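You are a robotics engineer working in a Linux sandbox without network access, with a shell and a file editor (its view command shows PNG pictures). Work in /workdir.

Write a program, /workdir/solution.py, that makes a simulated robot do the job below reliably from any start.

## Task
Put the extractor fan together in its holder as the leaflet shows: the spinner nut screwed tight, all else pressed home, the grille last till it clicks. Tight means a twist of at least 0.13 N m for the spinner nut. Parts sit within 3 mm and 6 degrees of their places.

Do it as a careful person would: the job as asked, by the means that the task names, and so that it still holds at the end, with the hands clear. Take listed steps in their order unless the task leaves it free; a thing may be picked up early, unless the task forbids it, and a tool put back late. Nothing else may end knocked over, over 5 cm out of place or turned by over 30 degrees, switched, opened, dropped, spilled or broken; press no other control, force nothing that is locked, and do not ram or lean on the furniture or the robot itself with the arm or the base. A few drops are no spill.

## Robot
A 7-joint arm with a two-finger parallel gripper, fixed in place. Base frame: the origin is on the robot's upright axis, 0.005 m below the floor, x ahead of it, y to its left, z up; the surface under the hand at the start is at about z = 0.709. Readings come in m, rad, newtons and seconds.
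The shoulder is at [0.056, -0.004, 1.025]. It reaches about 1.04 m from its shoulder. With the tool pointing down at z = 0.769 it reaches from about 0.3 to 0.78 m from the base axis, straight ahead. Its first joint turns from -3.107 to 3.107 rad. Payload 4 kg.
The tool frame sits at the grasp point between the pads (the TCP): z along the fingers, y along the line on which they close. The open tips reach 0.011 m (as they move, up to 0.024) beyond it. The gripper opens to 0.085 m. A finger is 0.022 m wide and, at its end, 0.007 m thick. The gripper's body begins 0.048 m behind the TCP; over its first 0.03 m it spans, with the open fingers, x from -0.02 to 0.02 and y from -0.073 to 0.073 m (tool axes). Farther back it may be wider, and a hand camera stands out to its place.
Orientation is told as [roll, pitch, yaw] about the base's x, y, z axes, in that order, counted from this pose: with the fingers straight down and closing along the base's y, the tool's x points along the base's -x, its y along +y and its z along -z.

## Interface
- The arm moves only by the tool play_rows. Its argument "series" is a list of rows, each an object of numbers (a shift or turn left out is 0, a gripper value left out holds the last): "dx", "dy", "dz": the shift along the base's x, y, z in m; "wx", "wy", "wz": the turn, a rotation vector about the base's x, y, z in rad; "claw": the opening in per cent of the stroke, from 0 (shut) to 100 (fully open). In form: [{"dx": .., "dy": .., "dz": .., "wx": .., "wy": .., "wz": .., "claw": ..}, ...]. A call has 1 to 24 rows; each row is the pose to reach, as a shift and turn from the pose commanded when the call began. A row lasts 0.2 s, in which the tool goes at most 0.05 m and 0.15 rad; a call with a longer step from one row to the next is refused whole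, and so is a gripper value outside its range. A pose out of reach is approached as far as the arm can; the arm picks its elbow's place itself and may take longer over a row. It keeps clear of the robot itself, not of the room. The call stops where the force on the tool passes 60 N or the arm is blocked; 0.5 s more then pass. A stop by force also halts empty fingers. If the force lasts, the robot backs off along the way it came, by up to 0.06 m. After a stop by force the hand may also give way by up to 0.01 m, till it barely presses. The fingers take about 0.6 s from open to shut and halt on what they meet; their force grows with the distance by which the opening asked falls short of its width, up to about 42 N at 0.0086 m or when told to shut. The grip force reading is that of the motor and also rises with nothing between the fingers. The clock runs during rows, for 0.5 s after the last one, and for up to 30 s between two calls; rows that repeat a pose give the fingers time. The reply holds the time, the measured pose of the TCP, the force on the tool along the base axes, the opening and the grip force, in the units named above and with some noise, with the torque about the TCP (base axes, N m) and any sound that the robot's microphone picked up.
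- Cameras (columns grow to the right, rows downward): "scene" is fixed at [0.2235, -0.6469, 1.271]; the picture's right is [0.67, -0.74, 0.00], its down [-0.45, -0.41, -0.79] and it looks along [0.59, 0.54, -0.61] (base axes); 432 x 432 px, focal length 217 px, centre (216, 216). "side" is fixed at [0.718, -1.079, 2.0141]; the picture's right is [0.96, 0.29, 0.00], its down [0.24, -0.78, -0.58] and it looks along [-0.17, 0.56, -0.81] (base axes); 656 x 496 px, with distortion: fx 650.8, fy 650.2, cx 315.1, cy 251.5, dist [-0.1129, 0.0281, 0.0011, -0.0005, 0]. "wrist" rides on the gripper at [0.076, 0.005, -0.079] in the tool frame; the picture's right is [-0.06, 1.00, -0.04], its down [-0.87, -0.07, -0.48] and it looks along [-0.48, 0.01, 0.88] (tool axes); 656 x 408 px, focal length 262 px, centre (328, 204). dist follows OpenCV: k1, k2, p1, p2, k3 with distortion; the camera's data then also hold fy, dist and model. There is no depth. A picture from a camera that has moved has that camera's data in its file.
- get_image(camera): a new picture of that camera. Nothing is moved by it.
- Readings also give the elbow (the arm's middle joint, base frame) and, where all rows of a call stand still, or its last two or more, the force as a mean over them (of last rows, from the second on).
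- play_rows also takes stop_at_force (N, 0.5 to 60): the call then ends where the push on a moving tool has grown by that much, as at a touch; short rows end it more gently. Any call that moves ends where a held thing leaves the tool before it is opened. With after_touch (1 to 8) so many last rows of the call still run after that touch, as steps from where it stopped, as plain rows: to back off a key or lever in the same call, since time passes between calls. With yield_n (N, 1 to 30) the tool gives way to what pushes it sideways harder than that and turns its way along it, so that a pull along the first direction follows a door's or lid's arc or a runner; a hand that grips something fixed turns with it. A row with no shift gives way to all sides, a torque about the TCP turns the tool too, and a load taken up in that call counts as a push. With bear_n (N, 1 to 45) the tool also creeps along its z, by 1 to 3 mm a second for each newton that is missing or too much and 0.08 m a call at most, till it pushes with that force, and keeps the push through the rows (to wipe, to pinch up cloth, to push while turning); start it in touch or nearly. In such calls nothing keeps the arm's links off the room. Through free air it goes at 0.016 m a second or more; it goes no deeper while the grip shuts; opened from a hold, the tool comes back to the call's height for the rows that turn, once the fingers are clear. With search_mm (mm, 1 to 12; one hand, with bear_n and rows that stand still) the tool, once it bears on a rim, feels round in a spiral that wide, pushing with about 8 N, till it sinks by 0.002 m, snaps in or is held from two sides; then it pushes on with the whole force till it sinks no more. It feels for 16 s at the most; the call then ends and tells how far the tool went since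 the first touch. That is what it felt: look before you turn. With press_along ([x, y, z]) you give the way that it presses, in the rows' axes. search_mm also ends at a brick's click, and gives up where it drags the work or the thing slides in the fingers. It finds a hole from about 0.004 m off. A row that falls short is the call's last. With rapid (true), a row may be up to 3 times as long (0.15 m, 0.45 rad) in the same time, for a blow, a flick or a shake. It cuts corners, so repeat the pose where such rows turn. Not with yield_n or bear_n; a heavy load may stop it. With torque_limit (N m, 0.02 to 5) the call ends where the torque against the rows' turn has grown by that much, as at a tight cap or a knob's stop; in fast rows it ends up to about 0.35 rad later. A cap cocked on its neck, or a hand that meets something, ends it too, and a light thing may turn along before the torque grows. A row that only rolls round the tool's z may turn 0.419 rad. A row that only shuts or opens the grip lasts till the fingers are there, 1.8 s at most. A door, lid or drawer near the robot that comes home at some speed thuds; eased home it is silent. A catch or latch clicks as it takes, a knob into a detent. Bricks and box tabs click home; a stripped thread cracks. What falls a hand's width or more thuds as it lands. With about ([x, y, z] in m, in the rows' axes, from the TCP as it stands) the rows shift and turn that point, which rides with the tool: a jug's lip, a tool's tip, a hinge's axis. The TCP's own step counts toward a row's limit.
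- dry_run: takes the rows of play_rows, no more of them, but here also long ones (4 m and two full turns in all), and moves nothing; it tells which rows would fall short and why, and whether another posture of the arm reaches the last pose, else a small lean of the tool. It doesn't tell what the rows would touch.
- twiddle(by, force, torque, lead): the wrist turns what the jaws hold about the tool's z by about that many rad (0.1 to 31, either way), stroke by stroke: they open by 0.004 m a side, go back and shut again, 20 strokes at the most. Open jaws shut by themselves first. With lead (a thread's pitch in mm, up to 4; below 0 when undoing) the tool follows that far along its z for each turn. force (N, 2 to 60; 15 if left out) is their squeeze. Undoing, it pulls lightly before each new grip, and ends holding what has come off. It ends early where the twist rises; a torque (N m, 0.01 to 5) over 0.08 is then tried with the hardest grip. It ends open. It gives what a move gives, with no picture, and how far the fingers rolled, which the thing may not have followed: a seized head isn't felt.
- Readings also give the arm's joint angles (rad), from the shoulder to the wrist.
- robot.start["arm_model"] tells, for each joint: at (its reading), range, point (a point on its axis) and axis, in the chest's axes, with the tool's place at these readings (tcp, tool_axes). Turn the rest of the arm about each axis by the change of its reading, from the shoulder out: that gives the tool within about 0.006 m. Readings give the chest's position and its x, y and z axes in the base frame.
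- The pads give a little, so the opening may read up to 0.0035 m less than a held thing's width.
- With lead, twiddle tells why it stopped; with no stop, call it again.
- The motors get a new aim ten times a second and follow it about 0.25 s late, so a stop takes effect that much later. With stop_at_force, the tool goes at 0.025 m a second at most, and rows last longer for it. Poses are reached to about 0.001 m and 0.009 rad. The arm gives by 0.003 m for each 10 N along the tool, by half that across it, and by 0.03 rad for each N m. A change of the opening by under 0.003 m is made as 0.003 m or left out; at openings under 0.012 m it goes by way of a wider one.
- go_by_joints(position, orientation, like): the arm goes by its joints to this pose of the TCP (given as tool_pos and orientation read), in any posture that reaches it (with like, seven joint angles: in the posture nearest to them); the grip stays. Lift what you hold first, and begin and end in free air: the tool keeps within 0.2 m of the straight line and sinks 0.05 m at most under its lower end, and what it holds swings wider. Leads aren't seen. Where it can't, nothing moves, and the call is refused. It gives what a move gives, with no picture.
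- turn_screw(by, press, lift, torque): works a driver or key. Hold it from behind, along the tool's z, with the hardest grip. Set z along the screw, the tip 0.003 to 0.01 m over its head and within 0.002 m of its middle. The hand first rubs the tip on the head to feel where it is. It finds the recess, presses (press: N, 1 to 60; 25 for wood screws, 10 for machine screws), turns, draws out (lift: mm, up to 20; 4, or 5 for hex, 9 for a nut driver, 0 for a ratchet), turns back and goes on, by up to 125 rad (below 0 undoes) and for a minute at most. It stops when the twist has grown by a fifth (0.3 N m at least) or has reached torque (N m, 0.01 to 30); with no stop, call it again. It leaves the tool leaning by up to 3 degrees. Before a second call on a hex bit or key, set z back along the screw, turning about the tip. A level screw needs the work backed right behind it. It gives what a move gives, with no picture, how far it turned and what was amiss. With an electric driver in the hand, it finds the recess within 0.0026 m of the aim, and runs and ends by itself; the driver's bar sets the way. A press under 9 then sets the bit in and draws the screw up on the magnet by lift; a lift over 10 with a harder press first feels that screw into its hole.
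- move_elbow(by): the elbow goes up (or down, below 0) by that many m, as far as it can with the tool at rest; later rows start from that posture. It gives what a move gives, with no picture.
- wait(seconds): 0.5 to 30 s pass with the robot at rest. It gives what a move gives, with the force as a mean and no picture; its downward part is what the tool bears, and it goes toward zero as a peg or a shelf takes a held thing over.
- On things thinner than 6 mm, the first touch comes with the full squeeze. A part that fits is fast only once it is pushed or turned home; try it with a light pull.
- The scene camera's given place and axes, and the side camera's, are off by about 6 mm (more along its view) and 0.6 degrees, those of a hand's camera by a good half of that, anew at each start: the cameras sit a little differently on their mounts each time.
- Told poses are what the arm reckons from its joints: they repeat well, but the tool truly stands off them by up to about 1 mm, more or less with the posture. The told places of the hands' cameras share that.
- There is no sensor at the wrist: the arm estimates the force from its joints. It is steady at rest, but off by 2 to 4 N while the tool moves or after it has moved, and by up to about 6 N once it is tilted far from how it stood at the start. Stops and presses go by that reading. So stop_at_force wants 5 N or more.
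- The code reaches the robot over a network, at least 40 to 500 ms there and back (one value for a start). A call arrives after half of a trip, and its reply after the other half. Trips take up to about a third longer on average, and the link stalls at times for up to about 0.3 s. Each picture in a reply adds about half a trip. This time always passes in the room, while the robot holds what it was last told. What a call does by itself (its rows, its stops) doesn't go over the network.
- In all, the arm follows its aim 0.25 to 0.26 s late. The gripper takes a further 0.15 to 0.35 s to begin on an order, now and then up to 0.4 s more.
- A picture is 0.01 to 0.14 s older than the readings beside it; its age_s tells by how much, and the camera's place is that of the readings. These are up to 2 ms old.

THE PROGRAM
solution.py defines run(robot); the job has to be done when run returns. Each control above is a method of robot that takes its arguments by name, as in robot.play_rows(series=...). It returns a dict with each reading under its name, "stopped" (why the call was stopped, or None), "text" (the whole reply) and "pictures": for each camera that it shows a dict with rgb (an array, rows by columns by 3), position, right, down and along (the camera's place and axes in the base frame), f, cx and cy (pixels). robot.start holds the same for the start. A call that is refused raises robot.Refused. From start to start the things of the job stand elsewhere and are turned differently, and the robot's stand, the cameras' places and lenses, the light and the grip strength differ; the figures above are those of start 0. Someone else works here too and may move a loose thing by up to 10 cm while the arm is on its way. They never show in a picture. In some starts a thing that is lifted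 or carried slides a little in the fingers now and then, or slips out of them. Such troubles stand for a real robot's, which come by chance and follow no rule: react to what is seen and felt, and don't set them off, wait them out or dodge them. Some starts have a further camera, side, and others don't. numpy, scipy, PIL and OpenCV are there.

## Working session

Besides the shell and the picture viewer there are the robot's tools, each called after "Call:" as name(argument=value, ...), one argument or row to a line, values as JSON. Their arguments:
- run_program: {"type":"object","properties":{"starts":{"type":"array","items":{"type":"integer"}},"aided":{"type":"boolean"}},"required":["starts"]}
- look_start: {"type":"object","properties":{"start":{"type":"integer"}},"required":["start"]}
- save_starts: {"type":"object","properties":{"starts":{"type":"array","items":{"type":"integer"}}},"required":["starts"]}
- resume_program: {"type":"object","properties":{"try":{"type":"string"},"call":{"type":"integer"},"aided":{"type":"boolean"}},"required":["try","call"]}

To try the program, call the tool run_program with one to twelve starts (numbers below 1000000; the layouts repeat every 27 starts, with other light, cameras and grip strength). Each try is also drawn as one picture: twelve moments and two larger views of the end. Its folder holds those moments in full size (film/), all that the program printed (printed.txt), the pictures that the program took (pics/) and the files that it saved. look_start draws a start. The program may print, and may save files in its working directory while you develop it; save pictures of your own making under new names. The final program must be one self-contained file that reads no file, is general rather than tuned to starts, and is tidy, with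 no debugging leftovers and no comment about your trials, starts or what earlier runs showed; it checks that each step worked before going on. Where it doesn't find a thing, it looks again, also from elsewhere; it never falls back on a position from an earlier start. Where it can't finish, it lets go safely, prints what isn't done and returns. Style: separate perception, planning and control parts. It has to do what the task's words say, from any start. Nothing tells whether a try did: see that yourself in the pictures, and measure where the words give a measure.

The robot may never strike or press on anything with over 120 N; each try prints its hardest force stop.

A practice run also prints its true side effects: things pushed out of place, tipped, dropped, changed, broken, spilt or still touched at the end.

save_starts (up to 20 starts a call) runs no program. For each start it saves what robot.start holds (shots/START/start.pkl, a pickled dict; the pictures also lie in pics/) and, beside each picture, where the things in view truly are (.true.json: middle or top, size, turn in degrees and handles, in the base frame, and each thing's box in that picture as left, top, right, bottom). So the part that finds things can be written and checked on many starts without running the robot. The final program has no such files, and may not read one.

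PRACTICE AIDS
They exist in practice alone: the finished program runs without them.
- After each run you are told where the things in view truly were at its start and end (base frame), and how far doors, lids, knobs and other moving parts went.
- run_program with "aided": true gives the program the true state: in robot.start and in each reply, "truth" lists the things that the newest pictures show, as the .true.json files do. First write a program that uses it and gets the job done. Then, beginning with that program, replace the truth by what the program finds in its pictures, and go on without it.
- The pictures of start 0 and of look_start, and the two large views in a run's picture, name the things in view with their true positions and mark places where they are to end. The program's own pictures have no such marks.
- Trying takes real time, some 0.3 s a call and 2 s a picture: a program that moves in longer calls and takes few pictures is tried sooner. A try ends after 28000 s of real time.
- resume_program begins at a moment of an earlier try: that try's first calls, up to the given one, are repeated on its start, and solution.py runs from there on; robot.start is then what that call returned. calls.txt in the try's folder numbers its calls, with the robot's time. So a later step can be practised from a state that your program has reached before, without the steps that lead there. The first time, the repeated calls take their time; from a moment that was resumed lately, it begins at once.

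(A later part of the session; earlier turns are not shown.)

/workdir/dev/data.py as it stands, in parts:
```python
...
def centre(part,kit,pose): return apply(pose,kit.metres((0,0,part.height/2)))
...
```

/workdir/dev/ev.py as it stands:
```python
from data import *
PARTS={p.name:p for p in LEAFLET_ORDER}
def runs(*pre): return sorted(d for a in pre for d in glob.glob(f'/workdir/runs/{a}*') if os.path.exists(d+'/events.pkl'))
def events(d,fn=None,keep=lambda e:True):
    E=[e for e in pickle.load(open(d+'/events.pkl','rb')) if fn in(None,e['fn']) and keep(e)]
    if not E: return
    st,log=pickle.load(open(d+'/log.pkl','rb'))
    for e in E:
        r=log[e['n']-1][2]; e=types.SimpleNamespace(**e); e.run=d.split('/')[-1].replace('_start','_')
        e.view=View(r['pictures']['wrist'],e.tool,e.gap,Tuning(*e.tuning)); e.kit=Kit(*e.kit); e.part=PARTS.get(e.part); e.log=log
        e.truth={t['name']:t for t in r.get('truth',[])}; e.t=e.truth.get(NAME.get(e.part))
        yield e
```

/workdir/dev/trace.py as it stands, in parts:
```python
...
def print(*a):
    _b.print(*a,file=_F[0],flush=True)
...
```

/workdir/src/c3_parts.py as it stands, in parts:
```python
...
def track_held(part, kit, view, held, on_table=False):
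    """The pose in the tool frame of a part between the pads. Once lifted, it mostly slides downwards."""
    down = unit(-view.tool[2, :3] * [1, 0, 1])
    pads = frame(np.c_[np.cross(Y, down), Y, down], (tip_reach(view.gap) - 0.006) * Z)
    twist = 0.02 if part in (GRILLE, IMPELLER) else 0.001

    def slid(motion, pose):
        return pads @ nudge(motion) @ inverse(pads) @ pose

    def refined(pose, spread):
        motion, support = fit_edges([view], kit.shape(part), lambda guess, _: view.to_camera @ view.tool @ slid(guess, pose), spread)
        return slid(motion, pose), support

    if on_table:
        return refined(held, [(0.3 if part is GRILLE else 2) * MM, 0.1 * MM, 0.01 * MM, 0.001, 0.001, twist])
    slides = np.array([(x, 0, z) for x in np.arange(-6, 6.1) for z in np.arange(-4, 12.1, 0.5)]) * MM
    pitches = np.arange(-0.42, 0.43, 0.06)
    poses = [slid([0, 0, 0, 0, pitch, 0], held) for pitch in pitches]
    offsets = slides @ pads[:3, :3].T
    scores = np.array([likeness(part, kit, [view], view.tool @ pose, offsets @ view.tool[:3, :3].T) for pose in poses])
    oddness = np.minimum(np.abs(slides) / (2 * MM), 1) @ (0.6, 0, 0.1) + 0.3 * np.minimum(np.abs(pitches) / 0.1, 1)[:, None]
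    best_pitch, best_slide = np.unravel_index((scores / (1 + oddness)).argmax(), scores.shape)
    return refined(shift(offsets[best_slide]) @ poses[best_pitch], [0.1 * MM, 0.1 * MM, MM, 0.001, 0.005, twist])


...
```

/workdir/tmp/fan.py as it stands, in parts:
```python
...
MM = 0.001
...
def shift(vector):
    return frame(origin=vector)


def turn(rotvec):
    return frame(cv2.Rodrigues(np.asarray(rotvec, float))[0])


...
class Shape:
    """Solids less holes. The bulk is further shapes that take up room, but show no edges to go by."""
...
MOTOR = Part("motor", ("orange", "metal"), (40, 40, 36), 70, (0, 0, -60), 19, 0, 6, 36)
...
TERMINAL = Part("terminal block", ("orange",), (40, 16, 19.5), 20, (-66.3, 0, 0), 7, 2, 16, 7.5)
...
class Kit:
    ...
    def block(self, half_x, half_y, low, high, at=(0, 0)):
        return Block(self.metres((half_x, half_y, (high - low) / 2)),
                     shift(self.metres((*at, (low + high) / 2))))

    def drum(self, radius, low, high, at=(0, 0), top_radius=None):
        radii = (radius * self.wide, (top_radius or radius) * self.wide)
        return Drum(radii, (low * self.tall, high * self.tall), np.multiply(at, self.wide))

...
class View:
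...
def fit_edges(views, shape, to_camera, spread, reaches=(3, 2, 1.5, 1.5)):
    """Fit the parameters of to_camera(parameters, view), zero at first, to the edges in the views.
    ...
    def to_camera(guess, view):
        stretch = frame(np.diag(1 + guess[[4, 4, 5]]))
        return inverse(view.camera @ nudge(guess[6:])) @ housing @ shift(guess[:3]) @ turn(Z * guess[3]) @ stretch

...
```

View /workdir/tmp/m.png

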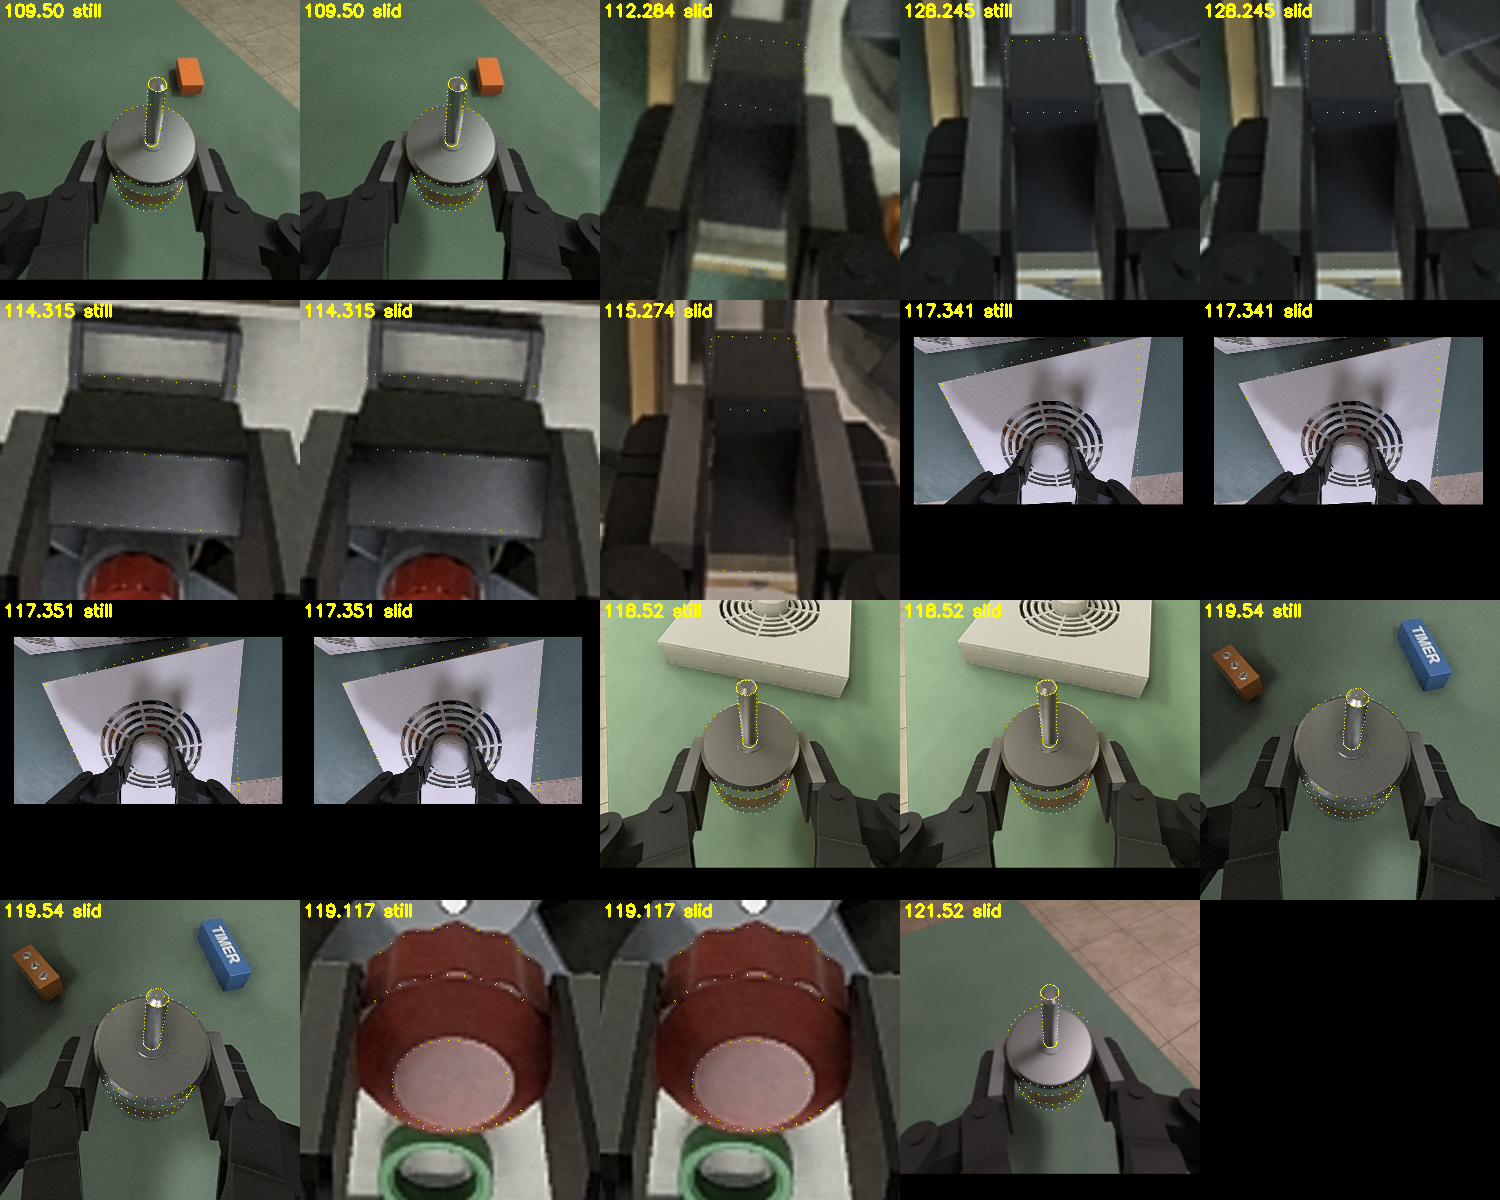

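```bash
cd /workdir && python3 - <<'E'
import sys; sys.path.insert(0,'dev'); from sub import *
sub('src/c3_parts.py','''    oddness = np.minimum(np.abs(slides) / (2 * MM), 1) @ (0.6, 0, 0.1) + 0.3 * np.minimum(np.abs(pitches) / 0.1, 1)[:, None]
''','''    oddness = np.interp(slides[:, 0] / MM, (-2, 0, 2), (0.7, 0, 0.7)) + np.interp(slides[:, 2] / MM, (-2, 0, 2), (0.5, 0, 0.15))
    oddness = oddness + np.interp(pitches, (-0.1, 0, 0.1), (0.6, 0, 0.6))[:, None]
''')
E
cat > dev/t_dim.py <<'E'
from ev import *
EV=[e for d in runs('017','018_start110','018_start115','018_start118','018_start119','018_start121','018_start122') for e in events(d,None,lambda e:e['part'][:3] in('mot','ter') and e['n']<330 and (e['fn']=='held' or e['fn']=='moved' and e['tol']<.005 and not e['out'])) if not setattr(e,'log',None)]
def test(part,make):
    S=[];Er=[]
    for e in EV:
        if e.part is not part: continue
        pose=e.tool@e.pose if e.fn=='held' else e.pose; sh=make(e.kit)
        g,s=fit_edges([e.view],sh,lambda g,v:v.to_camera@shift(g[:3])@pose@turn(g[3:]),[2e-3,2e-3,1e-4,.005,.005,.005]); S.append(s)
        if e.t: Er.append(e.tool[:3,:3].T@(centre(part,e.kit,shift(g[:3])@pose)-e.t['centre'])*1e3)
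    return round(np.mean(S),3),np.round(np.mean(Er,0),2),np.round(np.std(Er,0),2)
for h in (18,18.5,19,19.5,20): print('ter',h,*test(TERMINAL,lambda k:Shape([k.block(20,8,0,h)])))
for b0,b1,c,top,c0 in ((11,25,0,36,0),(11,25,1.5,36,0),(11,25,2,36,0),(11,25,2,35,0),(11,25,2,37,0),(10,25,2,36,0),(12,25,2,36,0),(11,24,2,36,0),(11,26,2,36,0),(11,25,2,36,2)):
    print('mot',b0,b1,c,top,c0,*test(MOTOR,lambda k:Shape([k.drum(20,b0,b1),k.drum(20,c0,b0),k.drum(20,b1,top-c),k.drum(3,top,69.5)]+[k.drum(20,top-c,top,top_radius=20-c)]*(c>0)+[k.drum(20-c0,0,c0,top_radius=20)]*(c0>0))))
E
cd dev; export OMP_NUM_THREADS=1 OPENBLAS_NUM_THREADS=1; python3 t_dim.py
```

```text
ter 18 0.775 [-0.46  0.11  0.28] [1.23 0.55 0.54]
ter 18.5 0.84 [-0.43  0.11  0.27] [1.06 0.55 0.49]
ter 19 0.89 [-0.34  0.09  0.26] [0.9  0.54 0.47]
ter 19.5 0.909 [-0.23  0.08  0.24] [0.82 0.54 0.46]
ter 20 0.896 [-0.14  0.08  0.21] [0.79 0.54 0.46]
mot 11 25 0 36 0 0.723 [-0.08 -0.05  0.32] [0.74 0.66 0.72]
mot 11 25 1.5 36 0 0.733 [-0.04 -0.05  0.3 ] [0.77 0.67 0.72]
mot 11 25 2 36 0 0.678 [-0.06 -0.05  0.31] [0.77 0.67 0.73]
mot 11 25 2 35 0 0.64 [-0.1  -0.04  0.31] [0.76 0.66 0.73]
mot 11 25 2 37 0 0.709 [-0.05 -0.05  0.31] [0.75 0.66 0.72]
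mot 10 25 2 36 0 0.666 [-0.03 -0.05  0.3 ] [0.85 0.77 0.73]
mot 12 25 2 36 0 0.646 [-0.03 -0.07  0.3 ] [0.74 0.66 0.72]
mot 11 24 2 36 0 0.676 [-0.03 -0.04  0.29] [0.88 0.75 0.74]
mot 11 26 2 36 0 0.631 [-0.05 -0.06  0.3 ] [0.75 0.65 0.73]
mot 11 25 2 36 2 0.653 [-0.04 -0.05  0.3 ] [0.75 0.66 0.73]
```

```bash
cd /workdir && ls && wc -l src/*.py && cat src/a_head.py && cat src/b_models.py
```

```text
dev
pics
runs
shots
solution.py
src
start0
tmp
  210 src/a_head.py
  233 src/b_models.py
  191 src/c1_view.py
  101 src/c2_housing.py
  221 src/c3_parts.py
  241 src/d_planning.py
  123 src/e_control.py
  338 src/f_job.py
 1658 total
"""Assemble the extractor fan in its holder, in the order of the leaflet.

Sections: geometry, models, perception, planning, control, and the job itself.
Poses are 4 x 4 matrices in the base frame; lengths are metres unless marked as mm.
"""
import itertools
import re
from copy import copy
from dataclasses import dataclass, field
from functools import cached_property, lru_cache

import cv2
import numpy as np
from scipy.optimize import least_squares
from scipy.spatial.transform import Rotation


class Setback(Exception):
    """A step did not work out; the job looks afresh and tries again."""


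class Refusal(Setback):
    """The robot would not carry out a call."""


# ======================================================================================
# Geometry
# ======================================================================================

MM = 0.001
X, Y, Z = np.eye(3)
TOOL_DOWN = np.diag([-1.0, 1.0, -1.0, 1.0])


def frame(axes=None, origin=(0, 0, 0)):
    pose = np.eye(4)
    if axes is not None:
        pose[:3, :3] = axes
    pose[:3, 3] = origin
    return pose


def shift(vector):
    return frame(origin=vector)


def turn(rotvec):
    return frame(cv2.Rodrigues(np.asarray(rotvec, float))[0])


def rotvec_of(pose):
    return Rotation.from_matrix(pose[:3, :3]).as_rotvec()


def inverse(pose):
    return np.linalg.inv(pose)


def apply(pose, points):
    return np.asarray(points) @ pose[:3, :3].T + pose[:3, 3]


def norm(vectors):
    return np.linalg.norm(vectors, axis=-1)


def unit(vectors):
    return vectors / np.maximum(norm(vectors), 1e-12)[..., None]


def wrap(angle, period=2 * np.pi):
    return (angle + period / 2) % period - period / 2


def heading(vector):
    return float(np.arctan2(vector[1], vector[0]))


def angle_between(a, b):
    return float(np.arccos(np.clip(a @ b, -1, 1)))


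def turned(pose, rotvec, pivot=None):
    """The pose turned about a base-frame axis through the pivot (its own origin by default)."""
    pivot = pose[:3, 3] if pivot is None else pivot
    return shift(pivot) @ turn(rotvec) @ shift(-pivot) @ pose


def apart(a, b):
    """Distance and angle between two poses."""
    return float(norm(a[:3, 3] - b[:3, 3])), float(norm(rotvec_of(a @ inverse(b))))


class Block:
    """A box, given by its half sizes and its pose."""

    def __init__(self, half, pose):
        self.half, self.pose, self.round = np.asarray(half, float), pose, False

    def distance(self, points):
        excess = np.abs((points - self.pose[:3, 3]) @ self.pose[:3, :3]) - self.half
        return norm(np.maximum(excess, 0)) + np.minimum(excess.max(-1), 0)

    def rings(self):
        corners = np.array([[1, 1, 1], [-1, 1, 1], [-1, -1, 1], [1, -1, 1]]) * self.half
        return apply(self.pose, corners * [1, 1, -1]), apply(self.pose, corners)


class Drum:
    """An upright cylinder or blunt cone."""

    def __init__(self, radii, levels, at):
        self.radii, self.levels, self.at, self.round = radii, levels, np.asarray(at, float), True

    def distance(self, points):
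        z = points[..., 2]
        out = norm(points[..., :2] - self.at) - np.interp(z, self.levels, self.radii)
        over = np.maximum(self.levels[0] - z, z - self.levels[1])
        return np.hypot(np.maximum(out, 0), np.maximum(over, 0)) + np.minimum(np.maximum(out, over), 0)

    def rings(self):
        angles = np.linspace(0, 2 * np.pi, 40, endpoint=False)
        circle = np.c_[np.cos(angles), np.sin(angles), 0 * angles]
        return [circle * r + [*self.at, z] for r, z in zip(self.radii, self.levels)]


class Shape:
    """Solids less holes. The bulk is further shapes that take up room, but show no edges to go by."""

    def __init__(self, solids, holes=(), bulk=()):
        self.solids, self.holes, self.bulk = list(solids), list(holes), list(bulk)

    def distance(self, points):
        """Signed distance of the points from the surface."""
        distance = np.min([piece.distance(points) for piece in self.solids], axis=0)
        for hole in self.holes:
            distance = np.maximum(distance, -hole.distance(points))
        return np.min([distance] + [shape.distance(points) for shape in self.bulk], axis=0)

    @cached_property
    def corners(self):
        rings = [ring for piece in self.solids for ring in piece.rings()]
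        return np.vstack(rings + [shape.corners for shape in self.bulk])

    @cached_property
    def radius(self):
        return float(norm(self.corners).max())

    @cached_property
    def edges(self):
        """Samples along the edges: points, directions, both faces' normals, and if creased."""
        samples = []

        def add(start, end, first, second, creased):
            length = norm(end - start)
            count = max(1, round(length / max(2.5 * MM, length / 20)))
            for share in (np.arange(count) + 0.5) / count:
                samples.append((start + share * (end - start), unit(end - start), first, second, creased))

        for piece in self.solids + self.holes:
            low, high = piece.rings()
            solid = piece in self.solids
            sides = unit(np.cross(np.roll(low, -1, 0) - low, high - low)) * (1 if solid else -1)
            up = unit(high.mean(0) - low.mean(0))
            for i, side in enumerate(sides):
                j = (i + 1) % len(sides)
                add(high[i], high[j], side, up, True)
                add(low[i], low[j], side, -up, True)
                if solid:
                    add(low[i], high[i], side, sides[i - 1], not piece.round)
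        return [np.array(column) for column in zip(*samples)]

    @cached_property
    def skin(self):
        """Samples on the faces: points, normals, and the number of the solid that they lie on."""
        samples = []
        for number, piece in enumerate(self.solids):
            low, high = piece.rings()
            up = unit(high.mean(0) - low.mean(0))
            for i in range(0, len(low), 4 if piece.round else 1):
                side = unit(np.cross(low[i] - low[i - 1], high[i] - low[i]))
                for across, share in itertools.product([0.5] if piece.round else [0.2, 0.5, 0.8], (0.3, 0.72)):
                    foot, top = (ring[i] + across * (ring[i - 1] - ring[i]) for ring in (low, high))
                    samples += [(foot + share * (top - foot), side, number),
                                (low.mean(0) + share * (foot - low.mean(0)), -up, number),
                                (high.mean(0) + share * (top - high.mean(0)), up, number)]
        points, normals, numbers = (np.array(column) for column in zip(*samples))
        outer = self.distance(points + 0.5 * MM * normals) > 0.3 * MM
        return points[outer], normals[outer], numbers[outer]

    def hides(self, points, eye, depth):
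        """Whether the shape blocks the first stretch of the way from each point to the eye."""
        steps = np.geomspace(1.2 * MM, depth, 18)
        probes = points[:, None] + unit(eye - points)[:, None] * steps[:, None]
        return (self.distance(probes) < -0.2 * MM).any(1)

    def visible_edges(self, eye):
        points, along, first, second, creased = self.edges
        one, other = ((eye - points) * first).sum(1) > 0, ((eye - points) * second).sum(1) > 0
        seen = np.flatnonzero((one != other) | (one & creased))
        seen = seen[~self.hides(points[seen], eye, self.radius)]
        return points[seen], along[seen]

    def visible_skin(self, eye):
        points, normals, numbers = self.skin
        seen = np.flatnonzero((unit(eye - points) * normals).sum(1) > 0.3)
        seen = seen[~self.hides(points[seen], eye, self.radius)]
        return points[seen], numbers[seen]


# ======================================================================================
# Models: the kit, the hand and the arm
# ======================================================================================

@dataclass(frozen=True)
class Part:
    """A part in mm of the kit's drawing. Its origin is the middle of its foot, z up as fitted."""
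    name: str
    colours: tuple          # of its solids, the one that it is found by first
    body: tuple             # length, width and height of its main body
    height: float
    seat: tuple             # where its origin ends, from the middle of the housing's plate
    entry: float            # how far it sinks from the mouth of its seat
    symmetry: int           # in how many turns about z it fits; 0 for any
    hold_width: float       # what the fingers close on for fitting it ...
    hold_above: float       # ... and the height on it that their tips stay above


MOTOR = Part("motor", ("orange", "metal"), (40, 40, 36), 70, (0, 0, -60), 19, 0, 6, 36)
IMPELLER = Part("impeller", ("grey",), (30, 30, 25), 25, (0, 0, -23), 33, 0, 30, 11)
NUT = Part("spinner nut", ("red",), (25.5, 25.5, 18), 18, (0, 0, 2), 8.5, 0, 25.5, 1)
TIMER = Part("timer module", ("blue",), (54, 16, 22), 22, (66.3, 0, 0), 7, 2, 16, 7.5)
TERMINAL = Part("terminal block", ("orange",), (40, 16, 19.5), 20, (-66.3, 0, 0), 7, 2, 16, 7.5)
CAPACITOR = Part("capacitor", ("black",), (34, 16, 22), 22, (0, 66.3, 0), 7, 2, 16, 7.5)
SENSOR = Part("humidity sensor", ("green", "green", "white"), (16, 16, 22), 22, (0, -66.3, 0), 7, 0, 16, 7.5)
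GRILLE = Part("grille", ("white",), (176, 176, 28), 44, (0, 0, 0), 8, 4, 40, 28)
LEAFLET_ORDER = (MOTOR, IMPELLER, NUT, TIMER, TERMINAL, CAPACITOR, SENSOR, GRILLE)
PLUG_INS = (TIMER, TERMINAL, CAPACITOR, SENSOR)
PLATE_HEIGHT = 65.2         # of the housing's plate over the table
HOLDER_HALF = 98
DUCT_RADIUS = 46.3


@dataclass(frozen=True)
class Kit:
    """The kit's shapes at a scale: metres per mm of the drawing, across and upwards."""
    wide: float = MM
    tall: float = MM

    def metres(self, points):
        return np.asarray(points, float) * (self.wide, self.wide, self.tall)

    def block(self, half_x, half_y, low, high, at=(0, 0)):
        return Block(self.metres((half_x, half_y, (high - low) / 2)),
                     shift(self.metres((*at, (low + high) / 2))))

    def drum(self, radius, low, high, at=(0, 0), top_radius=None):
        radii = (radius * self.wide, (top_radius or radius) * self.wide)
        return Drum(radii, (low * self.tall, high * self.tall), np.multiply(at, self.wide))

    def seat(self, part):
        """The part's pose in the housing when it is home."""
        crosswise = part in (TIMER, TERMINAL)
        return shift(self.metres(part.seat)) @ turn(Z * np.pi / 2 * crosswise)

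    def middle(self, part):
        return self.metres((0, 0, part.body[2] / 2))

    def span(self, part):
        """How far the part reaches from the middle of its body."""
        return float(norm(self.shape(part).corners - self.middle(part)).max())

    def resting(self, part, attitude, place):
        """The part's pose with that attitude, its middle over the place and its lowest point on it."""
        attitude = frame(attitude[:3, :3])
        lowest = apply(attitude, self.shape(part).corners)[:, 2].min()
        return shift(place - [*apply(attitude, self.middle(part))[:2], lowest]) @ attitude

    def socket(self, part, grow):
        half = np.array(part.body[:2]) / 2 + grow
        if part is SENSOR:
            return self.drum(half[0], 0, part.entry, part.seat[:2])
        return self.block(*(half if part is CAPACITOR else half[::-1]), 0, part.entry, part.seat[:2])

    @cached_property
    def housing(self):
        """The housing in its holder; its edges are those of the sockets and the motor's cup."""
        solids = [self.socket(part, 3.4) for part in PLUG_INS] + [self.drum(23.4, -60, -41)]
        holes = [self.socket(part, 0.5) for part in PLUG_INS] + [self.drum(20.4, -60, -41)]
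        rim = Shape([self.block(85.3, 85.3, 0, 7.7)], [self.block(82.5, 82.5, -9, 20)])
        holder = Shape([self.block(HOLDER_HALF, HOLDER_HALF, -PLATE_HEIGHT, 0)],
                       [self.drum(DUCT_RADIUS, -2 * PLATE_HEIGHT, PLATE_HEIGHT)])
        return Shape(solids, holes, bulk=[rim, holder])

    @lru_cache(maxsize=None)
    def shape(self, part):
        length, width, height = part.body
        if part is MOTOR:
            return Shape([self.drum(20, 11, 25), self.drum(20, 0, 11), self.drum(20, 25, 36), self.drum(3, 36, 70)])
        if part is IMPELLER:
            slope = self.metres((0, 7.9, 4.5))
            blade = shift(self.metres((29, 0, 6))) @ turn(X * np.arctan2(slope[2], slope[1]))
            blades = [Block((14 * self.wide, norm(slope), 0.7 * MM), turn(Z * k * np.pi / 3) @ blade)
                      for k in range(6)]
            return Shape([self.drum(15, 0, 24.5)] + blades, [self.drum(3.4, 0, 24.5)])
        if part is NUT:
            return Shape([self.drum(12.6, 0, 12), self.drum(12.4, 12, 18, top_radius=7)], [self.drum(3.2, 0, 12)])
        if part is SENSOR:
            return Shape([self.drum(7.9, 0, 20), self.drum(7.9, 20, 21.2, top_radius=6.8), self.drum(4.7, 21.2, 22)])
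        if part is GRILLE:
            return Shape([self.block(88, 88, 0, 28)], bulk=[Shape([self.drum(20, 28, 44)])])
        return Shape([self.block(length / 2, width / 2, 0, height)])


FULL_GAP = 0.0852
PAD_HALF_WIDTH = 0.011
JOINT_STIFFNESS = np.array([650, 650, 650, 650, 300, 300, 300])     # N m per radian


def tool_axes(yaw, pitch=0.0):
    """The tool pointing down, then pitched about its closing axis; the camera is opposite the yaw."""
    return turn(Z * yaw) @ turn(Y * pitch) @ TOOL_DOWN


def tip_reach(gap):
    """How far the fingertips stand beyond the TCP: they swing on links."""
    return float(np.sqrt(0.0575 ** 2 - (gap / 2 - 0.0057) ** 2)) - 0.033


def hand_blocks(gap):
    """Boxes round fingers, body, cameras and wrist in the tool frame; the pads come first."""
    tip, side = tip_reach(gap), gap / 2

    def link(start, end, half_width, half_thickness):
        start, end = np.array([0, *start]), np.array([0, *end])
        along = unit(end - start)
        return Block((half_width, half_thickness, norm(end - start) / 2 + half_thickness),
                     frame(np.c_[X, np.cross(along, X), along], (start + end) / 2))

    pivot, knuckle = (side + 0.0075, tip - 0.0445), (side + 0.0255, tip - 0.051)
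    swing = np.arctan2(pivot[1] + 0.0775, pivot[0] - 0.0132) - 0.99
    crank = (0.0306 + 0.0317 * np.cos(swing), -0.0835 + 0.0317 * np.sin(swing))
    finger = [link((side + 0.0037, tip - 0.0037), (side + 0.0037, tip - 0.034), PAD_HALF_WIDTH, 0.0037),
              link((side + 0.008, tip - 0.018), (side + 0.013, tip - 0.042), 0.008, 0.005),
              link(pivot, knuckle, 0.0135, 0.0065), link((0.0132, -0.0775), pivot, 0.0195, 0.0065),
              link(knuckle, crank, 0.0135, 0.0065)]
    blocks = [Block(piece.half, half_turn @ piece.pose)
              for piece in finger for half_turn in (np.eye(4), turn(Z * np.pi))]
    body = [((0.030, 0.040, 0.014), (0, 0, -0.079)), ((0.038, 0.038, 0.028), (0, 0, -0.120)),
            ((0.018, 0.019, 0.018), (0.086, 0, -0.092)), ((0.030, 0.046, 0.016), (0.050, 0, -0.160)),
            ((0.011, 0.020, 0.019), (-0.047, 0, -0.121)), ((0.044, 0.044, 0.105), (0, 0, -0.250))]
    return blocks + [Block(half, shift(centre)) for half, centre in body]


@lru_cache(maxsize=None)
def hand_points(gap_mm):
    """Points on the hand's surface, and the room to leave round each of them."""
    points, room = [], []
    for index, block in enumerate(hand_blocks(gap_mm * MM)):
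        spacing, margin = (0.006, 0.001) if index < 4 else (0.012, 0.003) if index < 10 else (0.02, 0.006)
        axes = [np.linspace(-1, 1, int(np.ceil(2 * half / spacing)) + 1) for half in block.half]
        grid = np.array(list(itertools.product(*axes)))
        grid = grid[np.abs(grid).max(1) == 1]
        points.append(apply(block.pose, grid * block.half))
        room.append(np.full(len(grid), margin))
    return np.vstack(points), np.concatenate(room)


class Kinematics:
    """The arm with its elbow straight up: tells which tool poses it takes comfortably."""

    def __init__(self, start):
        model = start["arm_model"]
        joints = np.array(model["point"]) + start["chest position"]
        self.shoulder = np.array([*joints[0, :2], joints[1, 2]])
        self.upper, self.fore = norm(joints[3] - self.shoulder), norm(joints[5] - joints[3])
        self.hand = norm(np.add(model["tcp"], start["chest position"]) - joints[5])
        self.limits = np.array(model["range"])[:, 1]
        self.chain = list(zip(joints, np.array(model["axis"]), model["at"]))
        self.first_tool = frame(np.transpose(model["tool_axes"]), np.add(model["tcp"], start["chest position"]))

    def tool_at(self, angles):
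        tool = self.first_tool
        for (point, axis, first), angle in zip(self.chain[::-1], angles[::-1]):
            tool = turned(tool, axis * (angle - first), point)
        return tool

    def azimuth(self, point):
        return heading(point[:2] - self.shoulder[:2])

    def wrist(self, tool):
        return tool[:3, 3] - self.hand * tool[:3, 2] - self.shoulder

    def slack(self, tool):
        """How much farther the arm could stretch."""
        return self.upper + self.fore - 0.006 - norm(self.wrist(tool))

    def posture(self, tool):
        """Joint angles for the pose, or None if it is out of reach or near a joint's limit."""
        wrist = self.wrist(tool)
        span = norm(wrist)
        if self.slack(tool) < 0 or span < 0.28 or norm(wrist[:2]) < 0.2:
            return None
        bend = np.arccos((span ** 2 - self.upper ** 2 - self.fore ** 2) / (2 * self.upper * self.fore))
        lean = np.arccos(wrist[2] / span) - np.arcsin(self.fore * np.sin(bend) / span)
        rest = inverse(turn(Z * heading(wrist)) @ turn(Y * (lean + bend))) @ tool
        roll = np.arctan2(rest[1, 2], rest[0, 2])
        pitch = np.arccos(np.clip(rest[2, 2], -1, 1))
        spin = np.arctan2(rest[2, 1], -rest[2, 0]) + np.pi
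        if abs(roll) > 1.9:
            roll, pitch, spin = wrap(roll + np.pi), -pitch, spin + np.pi
        angles = np.array([heading(wrist), lean, 0, bend, -roll, pitch, wrap(-spin)])
        return angles if abs(pitch) > 0.2 and (np.abs(angles) < self.limits - (0, 0, 0, 0, 0.2, 0.06, 0.35)).all() else None

    def jacobian(self, angles):
        """For each joint, the TCP's shift and turn per radian."""
        here = self.tool_at(angles)
        nudged = (self.tool_at(angles + step) for step in 1e-4 * np.eye(7))
        return np.array([[*(pose - here)[:3, 3], *rotvec_of(pose @ inverse(here))] for pose in nudged]) / 1e-4

    def give(self, angles, force):
        """The shift and turn by which the springy joints let the TCP lag behind its aim under a force."""
        jacobian = self.jacobian(angles)
        return (jacobian[:, :3] @ force / JOINT_STIFFNESS) @ jacobian

    def raised(self, angles, rise):
        """Joint angles near the given ones with the TCP higher by the rise."""
        goal = self.tool_at(angles)[:3, 3] + rise * Z
        for _ in range(3):
            slopes, lack = self.jacobian(angles)[:, :3], goal - self.tool_at(angles)[:3, 3]
            angles = angles + slopes @ np.linalg.solve(slopes.T @ slopes + 1e-3 * np.eye(3), lack)
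        return angles

    def route(self, start, goal, depth=3):
        """Postures to go by, so that the tool neither dips nor swings wide between them."""
        path = np.array([self.tool_at(angles)[:3, 3] for angles in np.linspace(start, goal, 9)])
        stray = path - np.linspace(path[0], path[-1], 9)
        if depth == 0 or (path[:, 2].min() > path[[0, -1], 2].min() - 0.015 and norm(stray).max() < 0.13):
            return [goal]
        middle = self.raised((start + goal) / 2, max(0.0, -stray[4, 2]))
        return self.route(start, middle, depth - 1) + self.route(middle, goal, depth - 1)
```

```bash
cd /workdir && cat src/e_control.py
```

```text
# ======================================================================================
# Control
# ======================================================================================

class Arm:
    """Motions of the arm and the fingers, with the newest readings."""

    def __init__(self, robot):
        self.robot = robot
        self.kinematics = Kinematics(robot.start)
        self.sounds = []
        self.held_gap = None
        self.read(robot.start)
        self.camera = inverse(self.pose) @ camera_of(robot.start["pictures"]["wrist"])

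    def read(self, reply):
        axes = Rotation.from_euler("xyz", reply["orientation"]).as_matrix()
        self.pose = frame(axes, reply["tool_pos"]) @ TOOL_DOWN
        self.joints = np.array(reply["joint angles"])
        self.force = np.array(reply["force"])
        self.gap = reply["finger_gap"]
        self.stopped = reply["stopped"]
        self.sounds += re.findall(r"heard: (.*)", reply["text"])

    def call(self, control, **arguments):
        try:
            reply = getattr(self.robot, control)(**arguments)
        except self.robot.Refused as refusal:
            raise Refusal(f"{control} was refused: {refusal}") from None
        self.read(reply)
        if self.held_gap and self.gap < min(0.4 * self.held_gap, self.held_gap - 3 * MM):
            self.held_gap = None
            raise Setback("it left the fingers")
        return reply

    def move_by(self, offset=(0, 0, 0), rotvec=(0, 0, 0), step=0.035, turn_step=0.12, gap=None, **options):
        """Go in a straight line, at a step per row. Tells whether something stopped the move."""
        motion = np.r_[offset, rotvec]
        count = max(1, int(np.ceil(max(norm(motion[:3]) / step, norm(motion[3:]) / turn_step))))
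        claw = {} if gap is None else {"claw": float(np.clip(100 * gap / FULL_GAP, 0, 100))}
        for done in range(0, count, 24):
            rows = [dict(zip(("dx", "dy", "dz", "wx", "wy", "wz"), (motion * (row + 1) / count).tolist()), **claw)
                    for row in range(min(24, count - done))]
            self.call("play_rows", series=rows, **options)
            if self.stopped:
                return True
        return False

    def move_to(self, target, share=1.0, **options):
        offset, rotvec = target[:3, 3] - self.pose[:3, 3], rotvec_of(target @ inverse(self.pose))
        return self.move_by(share * offset, share * rotvec, **options)

    def expect_at(self, target, tolerance=0.004):
        distance, angle = apart(self.pose, target)
        if distance > tolerance or angle > 0.06:
            raise Setback(f"the hand ended {distance / MM:.0f} mm short of its aim")

    def settle_at(self, target, tolerance=0.35 * MM):
        """Close in on a pose in free air. Small moves overshoot, so each goes part of the way."""
        for _ in range(4):
            if norm(self.pose[:2, 3] - target[:2, 3]) < tolerance and apart(self.pose, target)[1] < 0.008:
                return
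            self.move_to(target, share=0.5 if apart(self.pose, target)[0] < 2 * MM else 1.0)

    def swing(self, postures, target):
        """Go by the joints through the postures; the last of them is that of the target pose."""
        for angles in postures[:-1]:
            self.swing_to(angles, self.kinematics.tool_at(angles))
        self.swing_to(postures[-1], target)

    def swing_to(self, angles, pose, splits=3):
        """One move by the joints, or its two halves if the robot finds no way for the whole."""
        orientation = Rotation.from_matrix((pose @ TOOL_DOWN)[:3, :3]).as_euler("xyz")
        try:
            self.call("go_by_joints", position=pose[:3, 3].tolist(), orientation=orientation.tolist(),
                      like=angles.tolist())
        except Refusal:
            if not splits:
                raise
            middle = (self.joints + angles) / 2
            self.swing_to(middle, self.kinematics.tool_at(middle), splits - 1)
            self.swing_to(angles, pose, splits - 1)
        self.expect_at(pose, 0.02)

    def feel_down(self, depth, force=6, step=0.002):
        """Go down until something pushes back that hard. Tells whether anything did."""
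        return self.move_by(-depth * Z, step=step, stop_at_force=force)

    def press_down(self, depth, force):
        """Push something down by that depth, with up to that force; the arm gives meanwhile."""
        travel = max(depth, 0.0) + 0.7 * MM * force
        self.feel_down(travel, force, step=travel / 23.5)

    def heard_snap(self):
        return any("snap" in sound or "click" in sound for sound in self.sounds)

    def feel_round(self, push, radius_mm):
        """Bear down and feel round in a spiral for a hole."""
        self.call("play_rows", series=[{"dz": 0.0}] * 2, bear_n=push, search_mm=radius_mm, press_along=[0, 0, -1])

    def ease_off(self, unloaded):
        """Give way to what pushes on the hand, until the force is near its unloaded reading."""
        for _ in range(5):
            push = self.force - unloaded
            if norm(push) < 5:
                return
            self.move_by(push * (0.15 * MM, 0.15 * MM, 0.35 * MM))

    def set_gap(self, gap):
        self.held_gap = None
        self.move_by(gap=gap)

    def grip(self, width):
        """Shut the fingers on something of about that width."""
        self.set_gap(0)
        if abs(self.gap - width) > max(2.5 * MM, 0.12 * width):
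            raise Setback(f"the fingers shut to {self.gap / MM:.1f} mm instead of {width / MM:.1f} mm")
        self.held_gap = self.gap

    def picture(self):
        return self.robot.get_image(camera="wrist")["pictures"]["wrist"]
```

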